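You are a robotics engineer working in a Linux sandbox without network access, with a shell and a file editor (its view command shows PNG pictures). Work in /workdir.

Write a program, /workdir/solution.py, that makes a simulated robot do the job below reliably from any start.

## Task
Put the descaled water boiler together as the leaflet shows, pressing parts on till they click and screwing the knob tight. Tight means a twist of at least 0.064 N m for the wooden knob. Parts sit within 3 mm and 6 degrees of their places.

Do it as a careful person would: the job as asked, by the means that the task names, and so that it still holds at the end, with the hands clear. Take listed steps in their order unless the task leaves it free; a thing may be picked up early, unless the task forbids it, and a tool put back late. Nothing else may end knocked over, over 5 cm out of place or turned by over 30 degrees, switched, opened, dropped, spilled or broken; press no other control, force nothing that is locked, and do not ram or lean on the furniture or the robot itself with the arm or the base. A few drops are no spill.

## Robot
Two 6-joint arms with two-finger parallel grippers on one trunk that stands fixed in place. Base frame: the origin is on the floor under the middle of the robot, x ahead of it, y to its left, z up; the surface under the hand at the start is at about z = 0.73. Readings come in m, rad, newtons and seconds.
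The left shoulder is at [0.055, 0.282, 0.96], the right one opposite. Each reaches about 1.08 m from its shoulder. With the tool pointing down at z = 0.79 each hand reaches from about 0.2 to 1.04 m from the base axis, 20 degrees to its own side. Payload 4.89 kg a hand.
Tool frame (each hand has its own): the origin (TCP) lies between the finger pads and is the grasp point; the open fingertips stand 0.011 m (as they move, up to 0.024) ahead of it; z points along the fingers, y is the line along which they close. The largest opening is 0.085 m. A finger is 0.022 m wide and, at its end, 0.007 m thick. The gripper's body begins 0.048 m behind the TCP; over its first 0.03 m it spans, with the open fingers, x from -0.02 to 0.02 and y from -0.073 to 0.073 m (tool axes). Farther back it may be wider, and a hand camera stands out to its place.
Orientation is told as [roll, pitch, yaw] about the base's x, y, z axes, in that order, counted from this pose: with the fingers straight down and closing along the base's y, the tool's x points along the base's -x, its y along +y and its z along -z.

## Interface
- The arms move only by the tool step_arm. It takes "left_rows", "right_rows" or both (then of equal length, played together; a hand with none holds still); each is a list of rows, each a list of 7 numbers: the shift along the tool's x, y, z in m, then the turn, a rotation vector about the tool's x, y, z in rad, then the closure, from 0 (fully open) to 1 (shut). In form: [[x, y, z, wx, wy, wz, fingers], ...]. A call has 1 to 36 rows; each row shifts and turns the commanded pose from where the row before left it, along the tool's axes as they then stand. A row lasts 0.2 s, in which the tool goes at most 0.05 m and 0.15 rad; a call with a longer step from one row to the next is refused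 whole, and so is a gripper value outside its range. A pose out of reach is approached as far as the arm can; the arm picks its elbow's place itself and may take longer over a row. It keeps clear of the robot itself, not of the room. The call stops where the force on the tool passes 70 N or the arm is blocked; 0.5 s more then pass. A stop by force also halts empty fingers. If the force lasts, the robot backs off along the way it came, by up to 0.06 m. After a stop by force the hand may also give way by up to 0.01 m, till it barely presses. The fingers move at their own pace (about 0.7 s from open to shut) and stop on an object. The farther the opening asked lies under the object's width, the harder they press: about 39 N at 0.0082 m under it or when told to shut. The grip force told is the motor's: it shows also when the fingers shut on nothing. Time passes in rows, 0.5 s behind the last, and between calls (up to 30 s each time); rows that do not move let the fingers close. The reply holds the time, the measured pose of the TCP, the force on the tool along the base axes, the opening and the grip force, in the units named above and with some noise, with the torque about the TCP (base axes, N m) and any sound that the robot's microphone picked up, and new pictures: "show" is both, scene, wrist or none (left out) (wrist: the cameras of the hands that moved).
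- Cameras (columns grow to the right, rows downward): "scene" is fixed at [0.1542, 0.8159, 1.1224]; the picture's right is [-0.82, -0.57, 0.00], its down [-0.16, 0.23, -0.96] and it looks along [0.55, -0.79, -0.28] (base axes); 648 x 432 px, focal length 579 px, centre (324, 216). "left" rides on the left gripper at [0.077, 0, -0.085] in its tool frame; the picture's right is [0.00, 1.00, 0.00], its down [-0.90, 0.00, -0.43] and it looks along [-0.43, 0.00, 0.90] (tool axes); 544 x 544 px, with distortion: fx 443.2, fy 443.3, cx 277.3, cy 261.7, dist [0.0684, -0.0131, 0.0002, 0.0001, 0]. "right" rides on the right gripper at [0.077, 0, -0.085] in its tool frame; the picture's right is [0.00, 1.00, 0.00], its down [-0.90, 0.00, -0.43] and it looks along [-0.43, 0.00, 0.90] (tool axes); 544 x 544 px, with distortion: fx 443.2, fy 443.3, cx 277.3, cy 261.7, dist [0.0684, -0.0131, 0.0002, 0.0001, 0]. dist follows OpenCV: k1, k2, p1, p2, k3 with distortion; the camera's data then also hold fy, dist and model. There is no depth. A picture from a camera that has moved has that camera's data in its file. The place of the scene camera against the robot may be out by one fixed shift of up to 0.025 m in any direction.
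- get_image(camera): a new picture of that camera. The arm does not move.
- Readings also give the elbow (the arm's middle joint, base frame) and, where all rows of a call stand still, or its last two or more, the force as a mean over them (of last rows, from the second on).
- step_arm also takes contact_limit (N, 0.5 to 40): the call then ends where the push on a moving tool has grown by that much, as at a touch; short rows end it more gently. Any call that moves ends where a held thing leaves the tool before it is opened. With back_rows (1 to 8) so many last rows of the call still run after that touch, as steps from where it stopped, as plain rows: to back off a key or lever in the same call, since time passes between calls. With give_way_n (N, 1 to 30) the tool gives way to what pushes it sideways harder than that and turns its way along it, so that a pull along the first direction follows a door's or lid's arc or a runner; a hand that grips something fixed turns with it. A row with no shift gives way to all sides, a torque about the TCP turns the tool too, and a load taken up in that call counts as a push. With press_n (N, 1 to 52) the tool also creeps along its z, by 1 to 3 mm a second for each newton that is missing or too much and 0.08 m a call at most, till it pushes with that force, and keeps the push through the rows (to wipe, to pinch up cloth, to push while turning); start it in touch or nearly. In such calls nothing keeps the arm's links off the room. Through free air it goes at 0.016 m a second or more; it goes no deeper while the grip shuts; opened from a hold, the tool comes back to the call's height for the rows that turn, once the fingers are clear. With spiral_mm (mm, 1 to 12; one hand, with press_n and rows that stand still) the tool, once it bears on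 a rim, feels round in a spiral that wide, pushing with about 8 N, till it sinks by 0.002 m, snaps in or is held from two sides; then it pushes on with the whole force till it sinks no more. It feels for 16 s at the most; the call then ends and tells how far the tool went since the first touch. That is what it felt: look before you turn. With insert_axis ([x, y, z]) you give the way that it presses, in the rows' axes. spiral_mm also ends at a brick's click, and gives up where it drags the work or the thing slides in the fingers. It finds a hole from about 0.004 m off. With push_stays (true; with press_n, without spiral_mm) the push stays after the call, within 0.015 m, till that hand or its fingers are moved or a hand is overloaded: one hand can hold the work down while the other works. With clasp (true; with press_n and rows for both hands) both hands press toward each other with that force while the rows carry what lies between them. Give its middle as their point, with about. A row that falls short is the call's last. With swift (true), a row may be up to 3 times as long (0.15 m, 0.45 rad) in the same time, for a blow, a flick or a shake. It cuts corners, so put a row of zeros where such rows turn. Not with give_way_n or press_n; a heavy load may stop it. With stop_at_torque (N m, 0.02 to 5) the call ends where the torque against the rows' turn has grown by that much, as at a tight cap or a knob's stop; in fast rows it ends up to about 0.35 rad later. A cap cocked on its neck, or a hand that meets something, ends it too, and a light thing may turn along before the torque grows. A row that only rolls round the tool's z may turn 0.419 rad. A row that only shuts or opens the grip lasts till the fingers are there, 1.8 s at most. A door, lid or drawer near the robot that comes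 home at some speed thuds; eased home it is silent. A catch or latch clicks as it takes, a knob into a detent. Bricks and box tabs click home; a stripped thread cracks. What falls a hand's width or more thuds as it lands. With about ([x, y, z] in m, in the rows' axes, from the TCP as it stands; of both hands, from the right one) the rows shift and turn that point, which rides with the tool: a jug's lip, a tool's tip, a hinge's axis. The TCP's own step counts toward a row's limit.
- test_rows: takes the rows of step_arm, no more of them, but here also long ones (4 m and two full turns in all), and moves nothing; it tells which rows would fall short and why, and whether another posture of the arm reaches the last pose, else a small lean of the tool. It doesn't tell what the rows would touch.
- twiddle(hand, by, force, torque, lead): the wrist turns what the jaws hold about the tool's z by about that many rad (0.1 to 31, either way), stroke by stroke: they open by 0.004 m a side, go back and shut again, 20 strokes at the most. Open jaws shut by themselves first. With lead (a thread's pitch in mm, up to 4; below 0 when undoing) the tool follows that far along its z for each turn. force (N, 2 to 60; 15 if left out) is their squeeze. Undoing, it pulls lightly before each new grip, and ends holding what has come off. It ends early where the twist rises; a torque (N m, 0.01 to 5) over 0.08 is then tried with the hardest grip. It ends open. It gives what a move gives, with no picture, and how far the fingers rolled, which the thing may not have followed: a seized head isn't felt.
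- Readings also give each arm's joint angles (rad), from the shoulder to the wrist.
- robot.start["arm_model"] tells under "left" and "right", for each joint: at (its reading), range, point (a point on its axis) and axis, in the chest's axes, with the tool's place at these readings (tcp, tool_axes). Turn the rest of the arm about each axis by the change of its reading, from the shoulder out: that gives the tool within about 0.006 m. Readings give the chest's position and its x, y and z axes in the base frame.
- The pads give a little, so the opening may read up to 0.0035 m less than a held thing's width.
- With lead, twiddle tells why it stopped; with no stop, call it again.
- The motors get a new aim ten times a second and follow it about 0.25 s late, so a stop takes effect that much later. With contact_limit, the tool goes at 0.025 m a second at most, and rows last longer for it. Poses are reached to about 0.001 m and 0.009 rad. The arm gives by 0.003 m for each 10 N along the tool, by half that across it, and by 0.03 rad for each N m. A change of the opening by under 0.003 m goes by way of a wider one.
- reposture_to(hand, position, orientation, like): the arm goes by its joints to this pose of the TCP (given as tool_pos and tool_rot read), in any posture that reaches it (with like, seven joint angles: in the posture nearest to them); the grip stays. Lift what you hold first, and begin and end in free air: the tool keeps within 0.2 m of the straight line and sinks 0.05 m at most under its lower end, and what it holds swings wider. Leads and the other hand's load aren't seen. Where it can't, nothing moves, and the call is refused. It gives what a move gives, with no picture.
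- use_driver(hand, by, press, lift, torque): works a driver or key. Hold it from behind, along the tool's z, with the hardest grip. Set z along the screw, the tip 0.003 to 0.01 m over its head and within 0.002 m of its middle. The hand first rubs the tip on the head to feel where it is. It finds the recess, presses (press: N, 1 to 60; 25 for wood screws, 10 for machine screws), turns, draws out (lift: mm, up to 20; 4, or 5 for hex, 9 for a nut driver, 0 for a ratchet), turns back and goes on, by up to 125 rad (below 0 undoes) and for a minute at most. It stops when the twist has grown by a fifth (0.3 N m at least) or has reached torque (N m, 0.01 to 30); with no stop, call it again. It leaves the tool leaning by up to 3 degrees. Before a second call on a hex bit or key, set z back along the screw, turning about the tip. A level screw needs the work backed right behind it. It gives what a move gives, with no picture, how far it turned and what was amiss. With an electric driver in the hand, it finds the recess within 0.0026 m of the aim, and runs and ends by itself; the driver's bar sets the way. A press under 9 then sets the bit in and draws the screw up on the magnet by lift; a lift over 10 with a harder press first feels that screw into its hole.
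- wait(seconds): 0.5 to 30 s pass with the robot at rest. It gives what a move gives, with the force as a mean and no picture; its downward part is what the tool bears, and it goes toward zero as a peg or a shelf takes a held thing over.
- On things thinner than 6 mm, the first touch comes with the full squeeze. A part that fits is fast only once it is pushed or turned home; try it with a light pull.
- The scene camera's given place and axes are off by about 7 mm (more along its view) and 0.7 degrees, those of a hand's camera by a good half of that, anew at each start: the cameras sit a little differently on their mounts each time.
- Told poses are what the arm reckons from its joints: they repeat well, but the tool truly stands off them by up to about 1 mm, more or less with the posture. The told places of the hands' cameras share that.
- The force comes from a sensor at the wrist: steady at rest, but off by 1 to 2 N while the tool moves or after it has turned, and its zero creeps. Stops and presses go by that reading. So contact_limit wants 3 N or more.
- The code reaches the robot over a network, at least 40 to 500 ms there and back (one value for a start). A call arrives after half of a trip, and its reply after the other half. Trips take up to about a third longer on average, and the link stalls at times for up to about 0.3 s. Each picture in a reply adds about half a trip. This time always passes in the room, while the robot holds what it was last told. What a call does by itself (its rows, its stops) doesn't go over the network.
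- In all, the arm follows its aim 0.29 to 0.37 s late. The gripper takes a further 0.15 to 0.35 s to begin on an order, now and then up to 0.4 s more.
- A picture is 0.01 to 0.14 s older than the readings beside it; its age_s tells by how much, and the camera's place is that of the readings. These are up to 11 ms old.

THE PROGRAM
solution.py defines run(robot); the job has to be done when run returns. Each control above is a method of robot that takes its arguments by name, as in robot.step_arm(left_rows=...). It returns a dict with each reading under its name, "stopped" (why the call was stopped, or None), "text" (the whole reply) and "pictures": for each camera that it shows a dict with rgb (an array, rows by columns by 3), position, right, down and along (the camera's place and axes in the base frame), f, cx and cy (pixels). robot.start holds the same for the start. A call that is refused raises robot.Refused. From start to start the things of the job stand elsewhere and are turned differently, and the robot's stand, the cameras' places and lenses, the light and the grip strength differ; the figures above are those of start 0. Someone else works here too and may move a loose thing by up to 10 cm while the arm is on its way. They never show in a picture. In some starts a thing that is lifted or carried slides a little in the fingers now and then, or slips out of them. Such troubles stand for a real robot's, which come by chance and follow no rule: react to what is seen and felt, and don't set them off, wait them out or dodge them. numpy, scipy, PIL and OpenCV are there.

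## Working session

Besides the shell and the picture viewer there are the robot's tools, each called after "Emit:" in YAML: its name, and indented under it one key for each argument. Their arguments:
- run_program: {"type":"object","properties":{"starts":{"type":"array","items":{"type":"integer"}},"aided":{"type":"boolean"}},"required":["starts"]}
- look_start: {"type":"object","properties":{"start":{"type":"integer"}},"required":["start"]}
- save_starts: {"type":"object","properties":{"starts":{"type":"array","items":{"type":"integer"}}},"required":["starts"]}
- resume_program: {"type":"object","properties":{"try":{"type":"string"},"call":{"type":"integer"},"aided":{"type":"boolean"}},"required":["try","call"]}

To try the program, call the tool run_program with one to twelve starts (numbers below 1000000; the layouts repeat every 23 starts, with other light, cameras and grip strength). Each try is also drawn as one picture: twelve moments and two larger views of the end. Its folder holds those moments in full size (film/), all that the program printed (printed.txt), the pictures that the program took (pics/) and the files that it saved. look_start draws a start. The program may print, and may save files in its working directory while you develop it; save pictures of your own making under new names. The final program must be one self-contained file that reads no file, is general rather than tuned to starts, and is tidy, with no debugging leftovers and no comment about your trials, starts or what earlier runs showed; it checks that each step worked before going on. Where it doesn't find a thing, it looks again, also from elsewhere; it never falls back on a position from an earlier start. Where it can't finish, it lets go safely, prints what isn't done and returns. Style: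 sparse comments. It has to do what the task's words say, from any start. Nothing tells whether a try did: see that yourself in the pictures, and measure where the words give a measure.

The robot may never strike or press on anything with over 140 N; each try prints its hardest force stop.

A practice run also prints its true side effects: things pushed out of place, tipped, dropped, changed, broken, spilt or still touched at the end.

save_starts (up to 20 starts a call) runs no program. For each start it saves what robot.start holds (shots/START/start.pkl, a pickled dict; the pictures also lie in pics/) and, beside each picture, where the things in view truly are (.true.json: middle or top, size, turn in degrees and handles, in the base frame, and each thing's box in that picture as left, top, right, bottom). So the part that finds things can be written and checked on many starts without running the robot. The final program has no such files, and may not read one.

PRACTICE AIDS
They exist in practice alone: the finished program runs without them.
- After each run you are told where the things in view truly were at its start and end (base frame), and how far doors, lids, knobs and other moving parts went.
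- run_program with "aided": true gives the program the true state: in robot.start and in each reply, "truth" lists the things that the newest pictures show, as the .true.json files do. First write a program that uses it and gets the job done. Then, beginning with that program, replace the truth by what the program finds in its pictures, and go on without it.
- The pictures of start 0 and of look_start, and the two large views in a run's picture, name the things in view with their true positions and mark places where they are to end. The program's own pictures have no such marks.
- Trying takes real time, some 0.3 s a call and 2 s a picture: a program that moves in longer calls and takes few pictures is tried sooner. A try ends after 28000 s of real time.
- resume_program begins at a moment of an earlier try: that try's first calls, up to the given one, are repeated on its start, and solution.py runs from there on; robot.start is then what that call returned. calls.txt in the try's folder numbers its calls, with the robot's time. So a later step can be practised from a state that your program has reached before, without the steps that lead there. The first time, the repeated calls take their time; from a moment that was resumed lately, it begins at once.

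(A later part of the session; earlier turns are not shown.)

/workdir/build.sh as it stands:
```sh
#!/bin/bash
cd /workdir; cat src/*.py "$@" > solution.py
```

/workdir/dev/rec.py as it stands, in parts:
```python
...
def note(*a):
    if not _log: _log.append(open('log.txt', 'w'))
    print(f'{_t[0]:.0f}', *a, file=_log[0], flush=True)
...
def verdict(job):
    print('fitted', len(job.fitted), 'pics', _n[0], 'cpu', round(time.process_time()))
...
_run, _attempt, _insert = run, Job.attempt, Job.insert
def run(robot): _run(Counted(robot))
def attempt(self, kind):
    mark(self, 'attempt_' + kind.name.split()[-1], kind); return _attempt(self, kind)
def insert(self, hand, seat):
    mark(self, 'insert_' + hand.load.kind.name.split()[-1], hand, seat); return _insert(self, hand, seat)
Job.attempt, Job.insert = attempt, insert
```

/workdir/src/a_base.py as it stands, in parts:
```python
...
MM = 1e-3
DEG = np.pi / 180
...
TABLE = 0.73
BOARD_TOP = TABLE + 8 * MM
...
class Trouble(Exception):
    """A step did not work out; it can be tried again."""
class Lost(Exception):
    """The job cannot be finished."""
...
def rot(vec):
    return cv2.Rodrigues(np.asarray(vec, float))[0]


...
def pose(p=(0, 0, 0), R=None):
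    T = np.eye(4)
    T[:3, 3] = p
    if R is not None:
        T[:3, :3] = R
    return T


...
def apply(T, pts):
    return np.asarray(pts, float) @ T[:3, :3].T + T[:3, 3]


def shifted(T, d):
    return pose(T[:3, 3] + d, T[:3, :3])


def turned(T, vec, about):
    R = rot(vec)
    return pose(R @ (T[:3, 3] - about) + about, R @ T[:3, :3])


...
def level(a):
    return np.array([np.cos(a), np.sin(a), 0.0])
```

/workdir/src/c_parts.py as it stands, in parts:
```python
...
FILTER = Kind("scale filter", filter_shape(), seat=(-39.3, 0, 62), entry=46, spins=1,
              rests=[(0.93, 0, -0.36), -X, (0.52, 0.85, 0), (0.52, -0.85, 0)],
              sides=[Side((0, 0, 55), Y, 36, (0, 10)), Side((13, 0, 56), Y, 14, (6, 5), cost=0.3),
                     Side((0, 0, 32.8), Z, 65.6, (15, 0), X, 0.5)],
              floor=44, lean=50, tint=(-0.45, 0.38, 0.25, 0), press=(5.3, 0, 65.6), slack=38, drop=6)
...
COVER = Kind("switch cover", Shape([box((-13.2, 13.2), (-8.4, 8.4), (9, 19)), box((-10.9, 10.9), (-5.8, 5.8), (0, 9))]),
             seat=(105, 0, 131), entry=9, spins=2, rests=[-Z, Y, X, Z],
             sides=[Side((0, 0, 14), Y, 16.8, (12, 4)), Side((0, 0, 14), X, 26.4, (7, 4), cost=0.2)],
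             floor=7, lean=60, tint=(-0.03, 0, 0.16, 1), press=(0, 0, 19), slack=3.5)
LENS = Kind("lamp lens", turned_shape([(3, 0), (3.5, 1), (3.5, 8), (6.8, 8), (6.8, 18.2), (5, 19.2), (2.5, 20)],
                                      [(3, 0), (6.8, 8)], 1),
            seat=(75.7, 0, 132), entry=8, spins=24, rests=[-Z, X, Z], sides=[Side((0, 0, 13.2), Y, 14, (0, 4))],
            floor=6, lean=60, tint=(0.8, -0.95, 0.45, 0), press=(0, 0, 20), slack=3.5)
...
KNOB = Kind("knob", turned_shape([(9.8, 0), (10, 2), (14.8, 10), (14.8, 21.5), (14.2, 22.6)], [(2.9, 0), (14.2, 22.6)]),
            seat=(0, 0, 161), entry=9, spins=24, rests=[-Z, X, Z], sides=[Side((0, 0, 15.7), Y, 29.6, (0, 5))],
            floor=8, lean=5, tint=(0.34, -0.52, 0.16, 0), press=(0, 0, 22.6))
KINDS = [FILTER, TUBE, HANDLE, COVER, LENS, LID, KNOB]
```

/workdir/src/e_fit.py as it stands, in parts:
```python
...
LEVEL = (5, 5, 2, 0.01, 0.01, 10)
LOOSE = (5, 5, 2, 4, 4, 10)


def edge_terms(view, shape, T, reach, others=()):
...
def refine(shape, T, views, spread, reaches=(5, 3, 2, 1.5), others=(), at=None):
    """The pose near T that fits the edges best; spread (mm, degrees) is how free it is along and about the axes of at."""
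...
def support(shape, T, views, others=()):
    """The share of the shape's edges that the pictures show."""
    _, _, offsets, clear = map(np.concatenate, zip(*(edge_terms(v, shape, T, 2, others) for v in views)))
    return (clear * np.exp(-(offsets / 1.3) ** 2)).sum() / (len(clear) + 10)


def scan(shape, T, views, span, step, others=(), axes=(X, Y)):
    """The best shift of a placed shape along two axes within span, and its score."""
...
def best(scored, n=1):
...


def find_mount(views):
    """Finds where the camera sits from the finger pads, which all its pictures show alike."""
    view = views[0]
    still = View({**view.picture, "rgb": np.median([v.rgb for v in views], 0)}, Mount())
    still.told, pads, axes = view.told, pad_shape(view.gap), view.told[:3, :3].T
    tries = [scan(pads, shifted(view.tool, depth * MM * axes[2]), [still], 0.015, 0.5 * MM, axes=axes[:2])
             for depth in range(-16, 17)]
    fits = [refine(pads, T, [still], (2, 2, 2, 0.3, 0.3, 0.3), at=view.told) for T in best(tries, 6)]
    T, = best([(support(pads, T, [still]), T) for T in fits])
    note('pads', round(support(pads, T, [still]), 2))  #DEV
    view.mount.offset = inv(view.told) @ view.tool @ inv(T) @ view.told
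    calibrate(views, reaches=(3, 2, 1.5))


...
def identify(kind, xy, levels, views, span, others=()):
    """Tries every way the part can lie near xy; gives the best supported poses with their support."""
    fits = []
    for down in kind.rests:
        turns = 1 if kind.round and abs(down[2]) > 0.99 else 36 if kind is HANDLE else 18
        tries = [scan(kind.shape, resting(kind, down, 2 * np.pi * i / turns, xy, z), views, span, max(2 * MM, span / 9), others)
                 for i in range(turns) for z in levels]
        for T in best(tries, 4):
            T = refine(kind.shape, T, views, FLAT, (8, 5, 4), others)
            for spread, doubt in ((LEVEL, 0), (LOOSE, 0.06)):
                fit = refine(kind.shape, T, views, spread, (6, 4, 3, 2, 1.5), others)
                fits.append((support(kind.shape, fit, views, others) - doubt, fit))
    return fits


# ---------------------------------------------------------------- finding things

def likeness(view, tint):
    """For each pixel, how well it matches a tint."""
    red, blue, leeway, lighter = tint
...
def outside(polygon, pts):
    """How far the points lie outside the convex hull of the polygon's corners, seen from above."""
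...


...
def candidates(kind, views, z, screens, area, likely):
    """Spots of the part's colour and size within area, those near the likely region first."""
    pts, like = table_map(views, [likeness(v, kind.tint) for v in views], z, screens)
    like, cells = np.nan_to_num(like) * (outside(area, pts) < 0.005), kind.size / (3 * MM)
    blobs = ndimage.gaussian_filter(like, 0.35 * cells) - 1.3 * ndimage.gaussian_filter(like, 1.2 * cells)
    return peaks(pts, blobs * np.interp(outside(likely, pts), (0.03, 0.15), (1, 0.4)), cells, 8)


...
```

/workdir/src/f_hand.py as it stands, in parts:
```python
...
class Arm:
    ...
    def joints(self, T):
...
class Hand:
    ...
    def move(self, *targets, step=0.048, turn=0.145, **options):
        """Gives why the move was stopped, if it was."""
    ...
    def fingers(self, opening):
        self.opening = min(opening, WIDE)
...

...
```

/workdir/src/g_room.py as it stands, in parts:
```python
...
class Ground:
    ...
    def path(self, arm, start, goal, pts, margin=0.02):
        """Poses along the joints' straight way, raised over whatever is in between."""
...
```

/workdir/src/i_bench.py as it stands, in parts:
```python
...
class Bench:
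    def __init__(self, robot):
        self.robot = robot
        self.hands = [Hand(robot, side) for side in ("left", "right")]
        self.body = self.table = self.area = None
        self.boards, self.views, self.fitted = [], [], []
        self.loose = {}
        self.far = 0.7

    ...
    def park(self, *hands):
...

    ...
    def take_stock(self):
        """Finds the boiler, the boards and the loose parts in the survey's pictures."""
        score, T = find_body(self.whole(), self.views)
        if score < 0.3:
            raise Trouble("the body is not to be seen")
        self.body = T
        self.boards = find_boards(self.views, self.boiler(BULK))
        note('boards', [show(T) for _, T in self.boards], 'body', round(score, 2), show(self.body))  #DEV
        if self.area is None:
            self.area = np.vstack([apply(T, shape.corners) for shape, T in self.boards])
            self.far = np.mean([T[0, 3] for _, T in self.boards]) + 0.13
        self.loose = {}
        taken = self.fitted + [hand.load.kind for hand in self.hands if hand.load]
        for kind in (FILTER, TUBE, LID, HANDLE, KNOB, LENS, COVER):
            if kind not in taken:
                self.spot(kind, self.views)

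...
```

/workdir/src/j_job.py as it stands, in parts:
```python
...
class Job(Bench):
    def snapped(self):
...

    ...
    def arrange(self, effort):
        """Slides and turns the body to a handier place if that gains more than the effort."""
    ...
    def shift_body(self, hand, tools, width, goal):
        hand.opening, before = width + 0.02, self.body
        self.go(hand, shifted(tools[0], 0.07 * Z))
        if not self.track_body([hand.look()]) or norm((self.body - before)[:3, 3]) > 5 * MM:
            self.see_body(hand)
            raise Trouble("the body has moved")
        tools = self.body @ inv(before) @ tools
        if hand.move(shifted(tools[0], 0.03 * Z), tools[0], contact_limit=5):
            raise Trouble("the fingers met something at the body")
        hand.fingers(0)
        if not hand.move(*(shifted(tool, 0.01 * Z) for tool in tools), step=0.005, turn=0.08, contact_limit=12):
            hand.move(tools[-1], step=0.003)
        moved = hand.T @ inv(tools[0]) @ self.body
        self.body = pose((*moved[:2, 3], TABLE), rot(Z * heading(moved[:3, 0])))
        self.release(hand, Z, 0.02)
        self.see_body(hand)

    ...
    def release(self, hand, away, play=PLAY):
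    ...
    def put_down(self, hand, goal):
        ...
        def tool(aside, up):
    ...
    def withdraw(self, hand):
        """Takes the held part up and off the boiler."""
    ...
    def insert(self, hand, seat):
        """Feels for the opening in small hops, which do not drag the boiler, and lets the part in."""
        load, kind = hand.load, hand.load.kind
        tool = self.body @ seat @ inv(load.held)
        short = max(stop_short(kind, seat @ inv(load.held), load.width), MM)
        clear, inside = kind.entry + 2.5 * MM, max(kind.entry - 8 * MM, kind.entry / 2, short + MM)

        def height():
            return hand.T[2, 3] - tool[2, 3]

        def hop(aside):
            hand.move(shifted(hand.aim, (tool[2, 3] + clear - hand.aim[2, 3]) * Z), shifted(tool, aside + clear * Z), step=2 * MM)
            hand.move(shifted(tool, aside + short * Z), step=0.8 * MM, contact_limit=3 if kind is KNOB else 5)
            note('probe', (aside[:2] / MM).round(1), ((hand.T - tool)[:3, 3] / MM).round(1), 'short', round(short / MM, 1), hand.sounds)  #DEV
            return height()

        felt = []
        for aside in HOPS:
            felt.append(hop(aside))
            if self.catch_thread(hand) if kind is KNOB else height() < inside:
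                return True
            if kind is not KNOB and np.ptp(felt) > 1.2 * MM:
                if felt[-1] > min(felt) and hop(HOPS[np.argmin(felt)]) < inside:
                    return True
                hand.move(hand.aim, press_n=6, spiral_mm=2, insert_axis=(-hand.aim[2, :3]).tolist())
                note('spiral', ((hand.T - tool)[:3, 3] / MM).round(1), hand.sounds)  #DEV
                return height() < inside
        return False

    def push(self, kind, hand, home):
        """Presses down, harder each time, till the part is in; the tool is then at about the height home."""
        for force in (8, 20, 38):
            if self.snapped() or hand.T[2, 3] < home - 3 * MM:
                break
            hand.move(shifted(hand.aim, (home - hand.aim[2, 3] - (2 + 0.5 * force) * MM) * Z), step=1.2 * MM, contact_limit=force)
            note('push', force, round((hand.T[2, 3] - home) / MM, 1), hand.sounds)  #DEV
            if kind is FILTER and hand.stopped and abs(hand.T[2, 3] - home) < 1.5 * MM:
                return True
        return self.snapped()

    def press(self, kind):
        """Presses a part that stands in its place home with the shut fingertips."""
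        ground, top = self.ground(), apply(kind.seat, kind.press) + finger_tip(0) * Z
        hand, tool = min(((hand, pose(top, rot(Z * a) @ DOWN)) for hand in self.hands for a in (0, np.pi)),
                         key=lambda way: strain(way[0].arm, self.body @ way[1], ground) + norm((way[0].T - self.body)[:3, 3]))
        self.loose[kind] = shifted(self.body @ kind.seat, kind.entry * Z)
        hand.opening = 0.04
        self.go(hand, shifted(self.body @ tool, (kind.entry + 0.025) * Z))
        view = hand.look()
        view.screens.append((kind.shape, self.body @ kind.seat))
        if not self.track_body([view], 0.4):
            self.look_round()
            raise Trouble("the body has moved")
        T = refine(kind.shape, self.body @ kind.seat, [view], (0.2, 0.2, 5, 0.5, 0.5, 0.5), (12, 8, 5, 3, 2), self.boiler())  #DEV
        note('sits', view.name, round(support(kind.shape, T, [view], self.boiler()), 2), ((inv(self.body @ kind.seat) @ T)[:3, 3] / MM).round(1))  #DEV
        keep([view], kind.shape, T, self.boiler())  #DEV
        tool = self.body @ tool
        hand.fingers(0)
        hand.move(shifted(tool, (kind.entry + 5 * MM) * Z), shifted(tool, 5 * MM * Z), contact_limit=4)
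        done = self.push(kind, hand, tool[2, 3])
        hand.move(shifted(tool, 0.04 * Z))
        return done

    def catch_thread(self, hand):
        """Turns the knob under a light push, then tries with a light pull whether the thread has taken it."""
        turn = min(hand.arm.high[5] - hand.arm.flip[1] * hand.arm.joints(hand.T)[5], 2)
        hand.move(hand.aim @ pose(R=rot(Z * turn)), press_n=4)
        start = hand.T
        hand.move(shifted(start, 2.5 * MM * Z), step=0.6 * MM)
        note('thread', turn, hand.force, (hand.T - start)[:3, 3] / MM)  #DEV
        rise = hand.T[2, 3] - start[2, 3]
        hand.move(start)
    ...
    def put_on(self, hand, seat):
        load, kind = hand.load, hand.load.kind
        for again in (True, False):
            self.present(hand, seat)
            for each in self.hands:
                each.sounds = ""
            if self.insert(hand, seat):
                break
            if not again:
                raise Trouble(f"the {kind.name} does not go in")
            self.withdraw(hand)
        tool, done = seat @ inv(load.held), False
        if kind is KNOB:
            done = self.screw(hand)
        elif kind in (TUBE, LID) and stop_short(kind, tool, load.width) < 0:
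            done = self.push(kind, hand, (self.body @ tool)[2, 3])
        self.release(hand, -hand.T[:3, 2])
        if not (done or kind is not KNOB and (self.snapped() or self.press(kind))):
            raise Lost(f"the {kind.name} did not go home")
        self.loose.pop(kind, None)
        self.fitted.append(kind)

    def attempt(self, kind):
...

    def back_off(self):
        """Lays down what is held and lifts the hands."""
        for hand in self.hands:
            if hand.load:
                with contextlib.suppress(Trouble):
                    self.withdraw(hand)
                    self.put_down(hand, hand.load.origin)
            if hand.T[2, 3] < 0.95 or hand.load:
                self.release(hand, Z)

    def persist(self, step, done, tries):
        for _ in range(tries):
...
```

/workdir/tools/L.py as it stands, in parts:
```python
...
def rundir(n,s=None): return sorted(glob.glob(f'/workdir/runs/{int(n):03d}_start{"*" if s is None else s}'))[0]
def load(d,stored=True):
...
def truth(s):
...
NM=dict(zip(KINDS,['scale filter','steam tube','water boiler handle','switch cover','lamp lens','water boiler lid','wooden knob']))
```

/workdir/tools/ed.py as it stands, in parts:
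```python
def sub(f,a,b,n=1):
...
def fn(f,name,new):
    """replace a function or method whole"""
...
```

```bash
cd /workdir/tools && cat > /tmp/e.py <<'EOF'
from ed import *
sub('e_fit','range(-16, 17)]','range(-22, 23)]')
sub('e_fit','''# ---------------------------------------------------------------- finding things
''','''def propped(kind, T, views, others):
    """Fits of the part leaning a little more or less than T, as across a board's edge."""
    middle, fits = apply(T, kind.shape.middle), []
    for a in np.arange(6) * np.pi / 3:
        _, fit = scan(kind.shape, turned(T, 9 * DEG * level(a), middle), views, 4 * MM, MM, others)
        fit = refine(kind.shape, fit, views, (5, 5, 4, 6, 6, 10), (8, 6, 4, 3, 2, 1.5), others)
        fits.append((support(kind.shape, fit, views, others) - 0.06, fit))
    return fits


# ---------------------------------------------------------------- finding things
''')
EOF
python3 /tmp/e.py; cat > /tmp/t.py <<'EOF'
import sys; sys.path.insert(0,'/workdir/tools')
from L import *
import L
L.note=lambda *a:None
for run,s,k,ids,pt in [(20,25,FILTER,(29,30),0),(20,25,FILTER,(31,32),0),(20,25,FILTER,(33,34),0),(20,27,FILTER,(29,30),0),(20,28,FILTER,(85,86),0),(20,27,LENS,(52,53),0),(20,27,COVER,(46,47),0),(20,28,COVER,(108,109),0),(20,25,LENS,(56,57),0),(20,32,FILTER,(26,27),0)]:
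    V=load(rundir(run,s)); vs=[V[i] for i in ids]
    t=vs[0].truth[NM[k]]; c=np.array(t['centre'])
    t0=time.time()
    fits=identify(k,c,{TABLE,BOARD_TOP},vs,0.008)
    a,T=max(fits,key=lambda f:f[0]); t1=time.time()
    f2=propped(k,T,vs,()); b,U=max(f2,key=lambda f:f[0])
    d=lambda T:f"{((apply(T,k.shape.middle)-c)/MM).round(1)} {np.arccos(np.clip(T[2,2],-1,1))/DEG:.1f}/{t['tilt']}"
    print(s,k.name,round(a,2),d(T),'|',round(b,2),d(U),[round(f[0],2) for f in f2],round(t1-t0,1),round(time.time()-t1,1))
EOF
python3 /tmp/t.py
```

```text
Traceback (most recent call last):
  File "/tmp/e.py", line 1, in <module>
    from ed import *
ModuleNotFoundError: No module named 'ed'
Traceback (most recent call last):
  File "/tmp/t.py", line 11, in <module>
    f2=propped(k,T,vs,()); b,U=max(f2,key=lambda f:f[0])
       ^^^^^^^
NameError: name 'propped' is not defined
```

```bash
cd /workdir/tools && PYTHONPATH=/workdir/tools python3 /tmp/e.py; python3 /tmp/t.py
```

```text
25 scale filter 0.42 [-1.8  1.6 -0.6] 68.8/78 | 0.67 [-0.1  0.1  0.1] 78.1/78 [np.float64(0.42), np.float64(0.34), np.float64(0.65), np.float64(0.67), np.float64(0.67), np.float64(0.66)] 1.6 0.2
25 scale filter 0.44 [-1.7  1.8 -0.1] 68.8/78 | 0.67 [-0.1  0.3  0.5] 77.9/78 [np.float64(0.42), np.float64(0.41), np.float64(0.67), np.float64(0.67), np.float64(0.67), np.float64(0.67)] 1.5 0.2
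25 scale filter 0.68 [0.2 0.5 0.3] 77.4/78 | 0.68 [0.2 0.4 0.5] 77.6/78 [np.float64(0.68), np.float64(0.68), np.float64(0.68), np.float64(0.68), np.float64(0.68), np.float64(0.68)] 1.6 0.2
27 scale filter 0.71 [0.6 0.4 0.7] 61.1/61 | 0.71 [0.5 0.3 0.8] 60.6/61 [np.float64(0.71), np.float64(0.71), np.float64(0.71), np.float64(0.71), np.float64(0.71), np.float64(0.71)] 1.6 0.2
28 scale filter 0.49 [ 0.3  1.  -0.4] 72.7/73 | 0.69 [0.1 0.4 0.4] 72.7/73 [np.float64(0.68), np.float64(0.66), np.float64(0.69), np.float64(0.69), np.float64(0.69), np.float64(0.66)] 1.6 0.2
27 lamp lens 0.55 [ 0.5 -0.  -1.2] 90.0/91 | 0.5 [ 0.5 -0.1 -1.2] 89.3/91 [np.float64(0.49), np.float64(0.5), np.float64(0.49), np.float64(0.49), np.float64(0.49), np.float64(0.49)] 0.7 0.2
27 switch cover 0.5 [-0.3 -0.3 -0.1] 0.0/0 | 0.49 [ 0.3 -0.4 -0.2] 3.9/0 [np.float64(0.49), np.float64(0.37), np.float64(0.48), np.float64(0.49), np.float64(0.49), np.float64(0.49)] 1.1 0.1
28 switch cover 0.51 [ 0.3 -1.1  0.1] 0.0/0 | 0.48 [ 0.6 -1.2 -0.3] 3.2/0 [np.float64(0.44), np.float64(0.44), np.float64(0.47), np.float64(0.43), np.float64(0.48), np.float64(0.46)] 1.1 0.1
25 lamp lens 0.72 [ 0.1 -0.3 -1. ] 3.2/0 | 0.72 [ 0.2 -0.3 -1. ] 4.5/0 [np.float64(0.72), np.float64(0.72), np.float64(0.72), np.float64(0.72), np.float64(0.72), np.float64(0.71)] 0.7 0.2
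32 scale filter 0.7 [0.1 0.1 0.6] 68.8/69 | 0.64 [ 0.2 -0.1  0.5] 68.8/69 [np.float64(0.64), np.float64(0.64), np.float64(0.64), np.float64(0.64), np.float64(0.64), np.float64(0.63)] 1.6 0.2
```

```bash
cd /workdir/tools && cat > /tmp/e.py <<'EOF'
from ed import *
fn('e_fit','propped','')
sub('e_fit','''                fits.append((support(kind.shape, fit, views, others) - doubt, fit))
    return fits
''','''                fits.append((support(kind.shape, fit, views, others) - doubt, fit))
    T, = best(fits)
    for a in np.arange(6) * np.pi / 3:  # it may be propped on a board's edge
        _, fit = scan(kind.shape, turned(T, 9 * DEG * level(a), apply(T, kind.shape.middle)), views, 4 * MM, MM, others)
        fit = refine(kind.shape, fit, views, PROPPED, (8, 6, 4, 3, 2, 1.5), others)
        fits.append((support(kind.shape, fit, views, others) - 0.1, fit))
    return fits
''')
sub('e_fit','''LOOSE = (5, 5, 2, 4, 4, 10)
''','''LOOSE = (5, 5, 2, 4, 4, 10)
PROPPED = (5, 5, 4, 6, 6, 10)
''')
sub('e_fit','(outside(area, pts) < 0.005)','(outside(np.vstack([area, likely]), pts) < 0.04)')
sub('j_job','''        hand.fingers(0)
        if not hand.move(*(shifted(tool, 0.01''','''        hand.fingers(0)
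        if abs(hand.gap - width) > 2.5 * MM + 0.05 * width:
            raise Trouble("the fingers missed the body")
        if not hand.move(*(shifted(tool, 0.01''')
fn('j_job','catch_thread','''
    def catch_thread(self, hand, home):
        """Turns the knob under a light push; the thread has taken it if it has sunk or withstands a light pull."""
        turn = min(hand.arm.high[5] - hand.arm.flip[1] * hand.arm.joints(hand.T)[5], 2)
        hand.move(hand.aim @ pose(R=rot(Z * turn)), press_n=4)
        start, pulls = hand.T, []
        note('thread', round(turn, 1), round((start[2, 3] - home) / MM, 1))  #DEV
        if start[2, 3] < home + KNOB.entry - 2.3 * MM:
            return True
        for up in (0.3 * MM, 2.5 * MM):
            hand.move(*[shifted(start, up * Z)] * 4, step=0.6 * MM)
            pulls.append(-hand.force[2])
        note('pull', pulls, (hand.T - start)[:3, 3] / MM)  #DEV
        hand.move(start)
        return pulls[1] - pulls[0] > 1.5
''')
sub('j_job','self.catch_thread(hand) if','self.catch_thread(hand, tool[2, 3]) if')
EOF
PYTHONPATH=. python3 /tmp/e.py; cd ..; grep -h -B6 -A3 " thread" runs/020_start{25,27,28,32}/log.txt | cut -c1-150 | head -70
```

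```text
474 body 71 0.6 [-0.2 -0.2] 0.1
475    mv l 2  [0.6985 0.1093 0.9364] err [-0.1  0.3  0.7] 5 F [ 0. -1. -0.] gap 29.6  
478    mv l 14 3 [0.699  0.109  0.9294] err [ 0.4 -0.   4.2] 5 F [ 1.  0. -2.] gap 29.6 row 9 (left hand): the force on the tool changed by as much as
478 probe [0. 0.] [ 0.4 -0.   5.2] short 1.0 
481    mv l 14  [0.6989 0.109  0.9291] err [ 0.2 -0.  -0.3] 2 F [ 4. -1.  4.] gap 29.6  
483    mv l 7  [0.6982 0.1088 0.931 ] err [-0.7 -0.2 -0.6] 2 F [ 5. -2. -3.] gap 29.6  
483 thread 2 [ 4.6 -2.2 -2.9] [-0.7 -0.2  1.9]
484    mv l 1  [0.6983 0.1087 0.9299] err [-0.6 -0.3  0.8] 1 F [ 5. -2. -1.] gap 29.6  
488    mv l 18  [0.6998 0.1093 0.9349] err [ 0.   0.3 -0.8] 5 F [ 0.  0. -6.] gap 29.6  
492    mv l 13 3 [0.6993 0.1097 0.9309] err [-0.5  0.7  5.7] 6 F [-2.  0. -1.] gap 29.6 row 12 (left hand): the force on the tool changed by as much a
492 probe [1.2 0. ] [0.7 0.7 6.7] short 1.0 
495    mv l 14  [0.7004 0.1093 0.9307] err [ 0.8 -0.  -0.2] 10 F [ 5. -0.  4.] gap 29.6  
497    mv l 7  [0.6997 0.1091 0.932 ] err [-0.7 -0.2 -1.2] 4 F [ 4. -2. -3.] gap 29.6  
497 thread 2 [ 4.5 -2.  -3.4] [-0.7 -0.2  1.3]
498    mv l 1  [0.7003 0.1085 0.9306] err [-0.1 -0.8 -0.1] 4 F [ 5. -2. -2.] gap 29.6  
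500    mv l 1  [0.7004 0.1088 0.9305] err [ 0.  -0.2 -0.2] 3 F [ 5. -2.  4.] gap 40.5  
501    mv l 1 4 [0.7005 0.1089 0.9285] err [ 0.1 -0.   2.8] 2 F [0. 0. 0.] gap 40.5  
--
492 body 71 0.59 [ 0.  -0.4] 0.0
494    mv l 2  [0.6352 0.0483 0.9366] err [-0.2 -0.3  0.4] 8 F [-0. -0. -0.] gap 29.7  
496    mv l 14 3 [0.6354 0.0487 0.9307] err [0.  0.1 5. ] 3 F [ 1.  1. -0.] gap 29.7 row 9 (left hand): the force on the tool changed by as much as w 
496 probe [0. 0.] [0.  0.1 6. ] short 1.0 
500    mv l 14  [0.6356 0.0489 0.9302] err [ 0.2  0.3 -0.5] 9 F [6. 3. 3.] gap 29.7  
502    mv l 7  [0.6354 0.0487 0.9303] err [-0.2 -0.2 -2.4] 2 F [ 6.  1. -5.] gap 29.7  
502 thread 2 [ 6.1  1.3 -4.6] [-0.2 -0.2  0.1]
503    mv l 1  [0.6355 0.0487 0.9303] err [-0.1 -0.2  0.1] 2 F [ 6.  1. -5.] gap 29.7  
505    mv l 1  [0.6357 0.0486 0.9316] err [ 0.1 -0.2  1.4] 9 F [ 6.  0. -2.] gap 40.0  
506    mv l 1 4 [0.6356 0.0485 0.9264] err [-0.  -0.2  0.7] 6 F [-0. -0.  0.] gap 40.0  
--
668 body 128 0.63 [-0.   0.1] -0.0
670    mv r 2  [ 0.629  -0.0438  0.9353] err [ 0.4 -0.3  0.4] 3 F [-0. -0.  0.] gap 29.5  
672    mv r 14 3 [ 0.6284 -0.0437  0.9298] err [-0.2 -0.2  5.4] 3 F [-1. -0. -1.] gap 29.5 row 8 (right hand): the force on the tool changed by as muc
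672 probe [0. 0.] [-0.2 -0.2  6.4] short 1.0 
676    mv r 14  [ 0.6283 -0.0438  0.9295] err [-0.3 -0.2 -0.3] 3 F [-1. -4.  4.] gap 29.5  
678    mv r 7  [ 0.6285 -0.0433  0.9312] err [ 0.2  0.5 -0.8] 3 F [ 1. -2. -4.] gap 29.5  
678 thread 2 [ 0.6 -1.8 -3.5] [0.2 0.5 1.7]
679    mv r 1  [ 0.6286 -0.0436  0.9302] err [0.3 0.2 0.7] 3 F [-0. -2.  0.] gap 29.5  
683    mv r 17  [ 0.6308 -0.0431  0.9336] err [ 1.   0.4 -1.3] 5 F [ 0.  0. -8.] gap 29.5  
686    mv r 13 3 [ 0.631  -0.044   0.9309] err [ 1.2 -0.5  6.5] 9 F [ 1. -0.  0.] gap 29.5 row 10 (right hand): the force on the tool changed by as mu
686 probe [1.2 0. ] [ 2.4 -0.5  7.5] short 1.0 
689    mv r 14  [ 0.6302 -0.0438  0.9305] err [-0.3 -0.2 -0.4] 3 F [-0. -3.  4.] gap 29.5  
692    mv r 7  [ 0.6305 -0.0433  0.9321] err [ 0.3  0.5 -0.9] 4 F [-0. -2. -3.] gap 29.5  
692 thread 2 [-0.3 -1.7 -3.1] [0.3 0.5 1.6]
692    mv r 1  [ 0.6304 -0.0434  0.9311] err [0.2 0.4 0.6] 4 F [-0. -3.  0.] gap 29.5  
697    mv r 17  [ 0.6291 -0.042   0.9349] err [-0.1  0.4  0. ] 8 F [ 0. -0. -7.] gap 29.5  
699    mv r 14 3 [ 0.6298 -0.0421  0.9321] err [0.6 0.3 7.7] 5 F [2. 0. 0.] gap 29.5 row 9 (right hand): the force on the tool changed by as much as  
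699 probe [0.6 1. ] [1.2 1.4 8.7] short 1.0 
702    mv r 14  [ 0.6278 -0.0432  0.9315] err [-1.6 -1.  -0.6] 7 F [-0. -4.  4.] gap 29.5  
705    mv r 7  [ 0.6289 -0.042   0.9335] err [ 1.1  1.2 -0.5] 5 F [-0. -2. -3.] gap 29.5  
705 thread 2 [-0.2 -1.6 -2.9] [1.1 1.2 2. ]
706    mv r 1  [ 0.6285 -0.0429  0.9313] err [ 0.7  0.3 -0.2] 5 F [ 0. -2. -3.] gap 29.5  
710    mv r 16  [ 0.6287 -0.0428  0.9344] err [ 0.7 -0.4 -0.5] 5 F [ 0.  1. -7.] gap 29.5  
713    mv r 13 3 [ 0.6284 -0.0422  0.931 ] err [0.4 0.2 6.6] 3 F [-1.  1.  0.] gap 29.5 row 11 (right hand): the force on the tool changed by as much 
713 probe [-0.6  1. ] [-0.2  1.3  7.6] short 1.0 
716    mv r 14  [ 0.629  -0.0431  0.9303] err [ 0.7 -0.7 -0.7] 8 F [ 2. -1.  4.] gap 29.5  
718    mv r 7  [ 0.6285 -0.0425  0.9331] err [-0.5  0.6  0.3] 2 F [ 0. -2. -2.] gap 29.5  
718 thread 2 [ 0.  -2.2 -2.4] [-0.5  0.6  2.8]
719    mv r 1  [ 0.6282 -0.0425  0.931 ] err [-0.8  0.6  0.7] 2 F [-0. -2. -1.] gap 29.5  
723    mv r 17  [ 0.6273 -0.0437  0.9346] err [-0.1 -0.2 -0.3] 5 F [ 0. -0. -7.] gap 29.5  
726    mv r 13 3 [ 0.6266 -0.0431  0.9316] err [-0.8  0.4  7.2] 7 F [-2.  0. -0.] gap 29.5 row 10 (right hand): the force on the tool changed by as mu
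726 probe [-1.2  0. ] [-2.   0.4  8.2] short 1.0 
730    mv r 14  [ 0.6275 -0.0429  0.9306] err [ 0.4  0.5 -1. ] 5 F [ 1. -0.  4.] gap 29.5  
732    mv r 7  [ 0.6271 -0.044   0.9326] err [-0.4 -1.1 -0.5] 4 F [ 0. -2. -3.] gap 29.5  
732 thread 2 [ 0.  -1.9 -3. ] [-0.4 -1.1  2. ]
733    mv r 1  [ 0.6278 -0.0431  0.9307] err [ 0.3 -0.2  0.1] 4 F [ 0. -2. -3.] gap 29.5  
737    mv r 17  [ 0.6274 -0.0448  0.9341] err [-0.6 -0.3 -0.8] 4 F [ 0.  0. -7.] gap 29.5  
740    mv r 13 3 [ 0.6291 -0.045   0.9304] err [ 1.1 -0.5  6. ] 3 F [ 1. -1. -0.] gap 29.5 row 12 (right hand): the force on the tool changed by as mu
740 probe [-0.6 -1. ] [ 0.5 -1.5  7. ] short 1.0 
744    mv r 14  [ 0.6274 -0.0451  0.9301] err [-1.  -0.3 -0.3] 1 F [-1. -4.  4.] gap 29.5  
746    mv r 7  [ 0.6278 -0.0447  0.9319] err [ 0.4  0.4 -0.7] 2 F [-0. -2. -3.] gap 29.5  
```

```bash
cd /workdir/tools && cat > /tmp/e.py <<'EOF'
from ed import *
sub('j_job','''        for up in (0.3 * MM, 2.5 * MM):
            hand.move(*[shifted(start, up * Z)] * 4, step=0.6 * MM)''','''        for up in (1.5 * MM, 4.5 * MM):
            hand.move(*[shifted(start, up * Z)] * 4, step=0.8 * MM)''')
sub('j_job','KNOB.entry - 2.3 * MM','KNOB.entry - 2.2 * MM')
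fn('j_job','push','''
    def push(self, kind, hand, home):
        """Presses down, harder each time, till the part is in; the tool is then at about the height home."""
        for force in (8, 20, 38):
            if self.snapped() or hand.T[2, 3] < home - 3 * MM:
                break
            hand.move(shifted(hand.aim, (home - hand.aim[2, 3] - (2 + 0.5 * force) * MM) * Z), step=1.2 * MM, contact_limit=force)
            note('push', force, round((hand.T[2, 3] - home) / MM, 1), hand.sounds)  #DEV
            if kind is FILTER and hand.stopped and abs(hand.T[2, 3] - home) < 1.5 * MM:  # it has no catch
                return True
        return self.snapped()
''')
sub('j_job','''        self.loose[kind] = shifted(self.body @ kind.seat, kind.entry * Z)
        hand.opening = 0.04
''','''        self.loose[kind] = shifted(self.body @ kind.seat, kind.entry * Z)
        hand.opening = 0.04
''')
sub('j_job','''        done = self.push(kind, hand, tool[2, 3])
        hand.move(shifted(tool, 0.04 * Z))
        return done
''','''        done = self.push(kind, hand, tool[2, 3])
        self.loose[kind] = shifted(self.body @ kind.seat, (hand.T[2, 3] - tool[2, 3]) * Z)
        hand.move(shifted(hand.aim, 0.04 * Z))
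        self.finish(kind, done)

    def finish(self, kind, done):
        self.standing = None
        if not done:
            raise Trouble(f"the {kind.name} did not go home")
        self.loose.pop(kind, None)
        self.fitted.append(kind)
''')
sub('j_job','''        if not (done or kind is not KNOB and (self.snapped() or self.press(kind))):
            raise Lost(f"the {kind.name} did not go home")
        self.loose.pop(kind, None)
        self.fitted.append(kind)
''','''        if kind is KNOB or done or self.snapped():
            self.finish(kind, done or kind is not KNOB)
        else:
            self.standing = kind
''')
sub('j_job','''    def attempt(self, kind):
''','''    def attempt(self, kind):
        if kind is self.standing:
            return self.press(kind)
''')
sub('i_bench','self.body = self.table = self.area = None','self.body = self.table = self.area = self.standing = None')
sub('i_bench','taken = self.fitted + [hand','taken = [*self.fitted, self.standing] + [hand')
fn('j_job','back_off','''
    def back_off(self):
        """Lays down what is held and lifts the hands."""
        for hand in self.hands:
            if hand.load:
                with contextlib.suppress(Trouble, self.robot.Refused):
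                    self.withdraw(hand)
                    self.put_down(hand, hand.load.origin)
            if hand.T[2, 3] < 0.95 or hand.load:
                self.release(hand, Z)
''')
fn('j_job','run','''
def run(robot):
    job = Job(robot)
    try:
        job.persist(job.first_look, lambda: True, 3)
        with contextlib.suppress(Lost):
            job.persist(lambda: job.arrange(2), lambda: True, 3)
        for kind in KINDS:
            job.persist(lambda: job.attempt(kind), lambda: kind in job.fitted, 10)
    except Lost as reason:
        print(f"giving up: {reason}; not fitted:", ", ".join(kind.name for kind in KINDS if kind not in job.fitted))
        note('LOST', reason)  #DEV
        job.back_off()
    with contextlib.suppress(Lost):
        job.persist(lambda: job.park(*job.hands), lambda: True, 2)
    verdict(job)  #DEV
''')
EOF
PYTHONPATH=. python3 /tmp/e.py; cd ..; ./build.sh dev/rec.py; python3 -c "import solution"; rm -rf runs/00[3-9]* runs/01[0-2]*; df -h . | tail -1
```

```text
/dev/vda        252G  2.5G   79G   4% /
```

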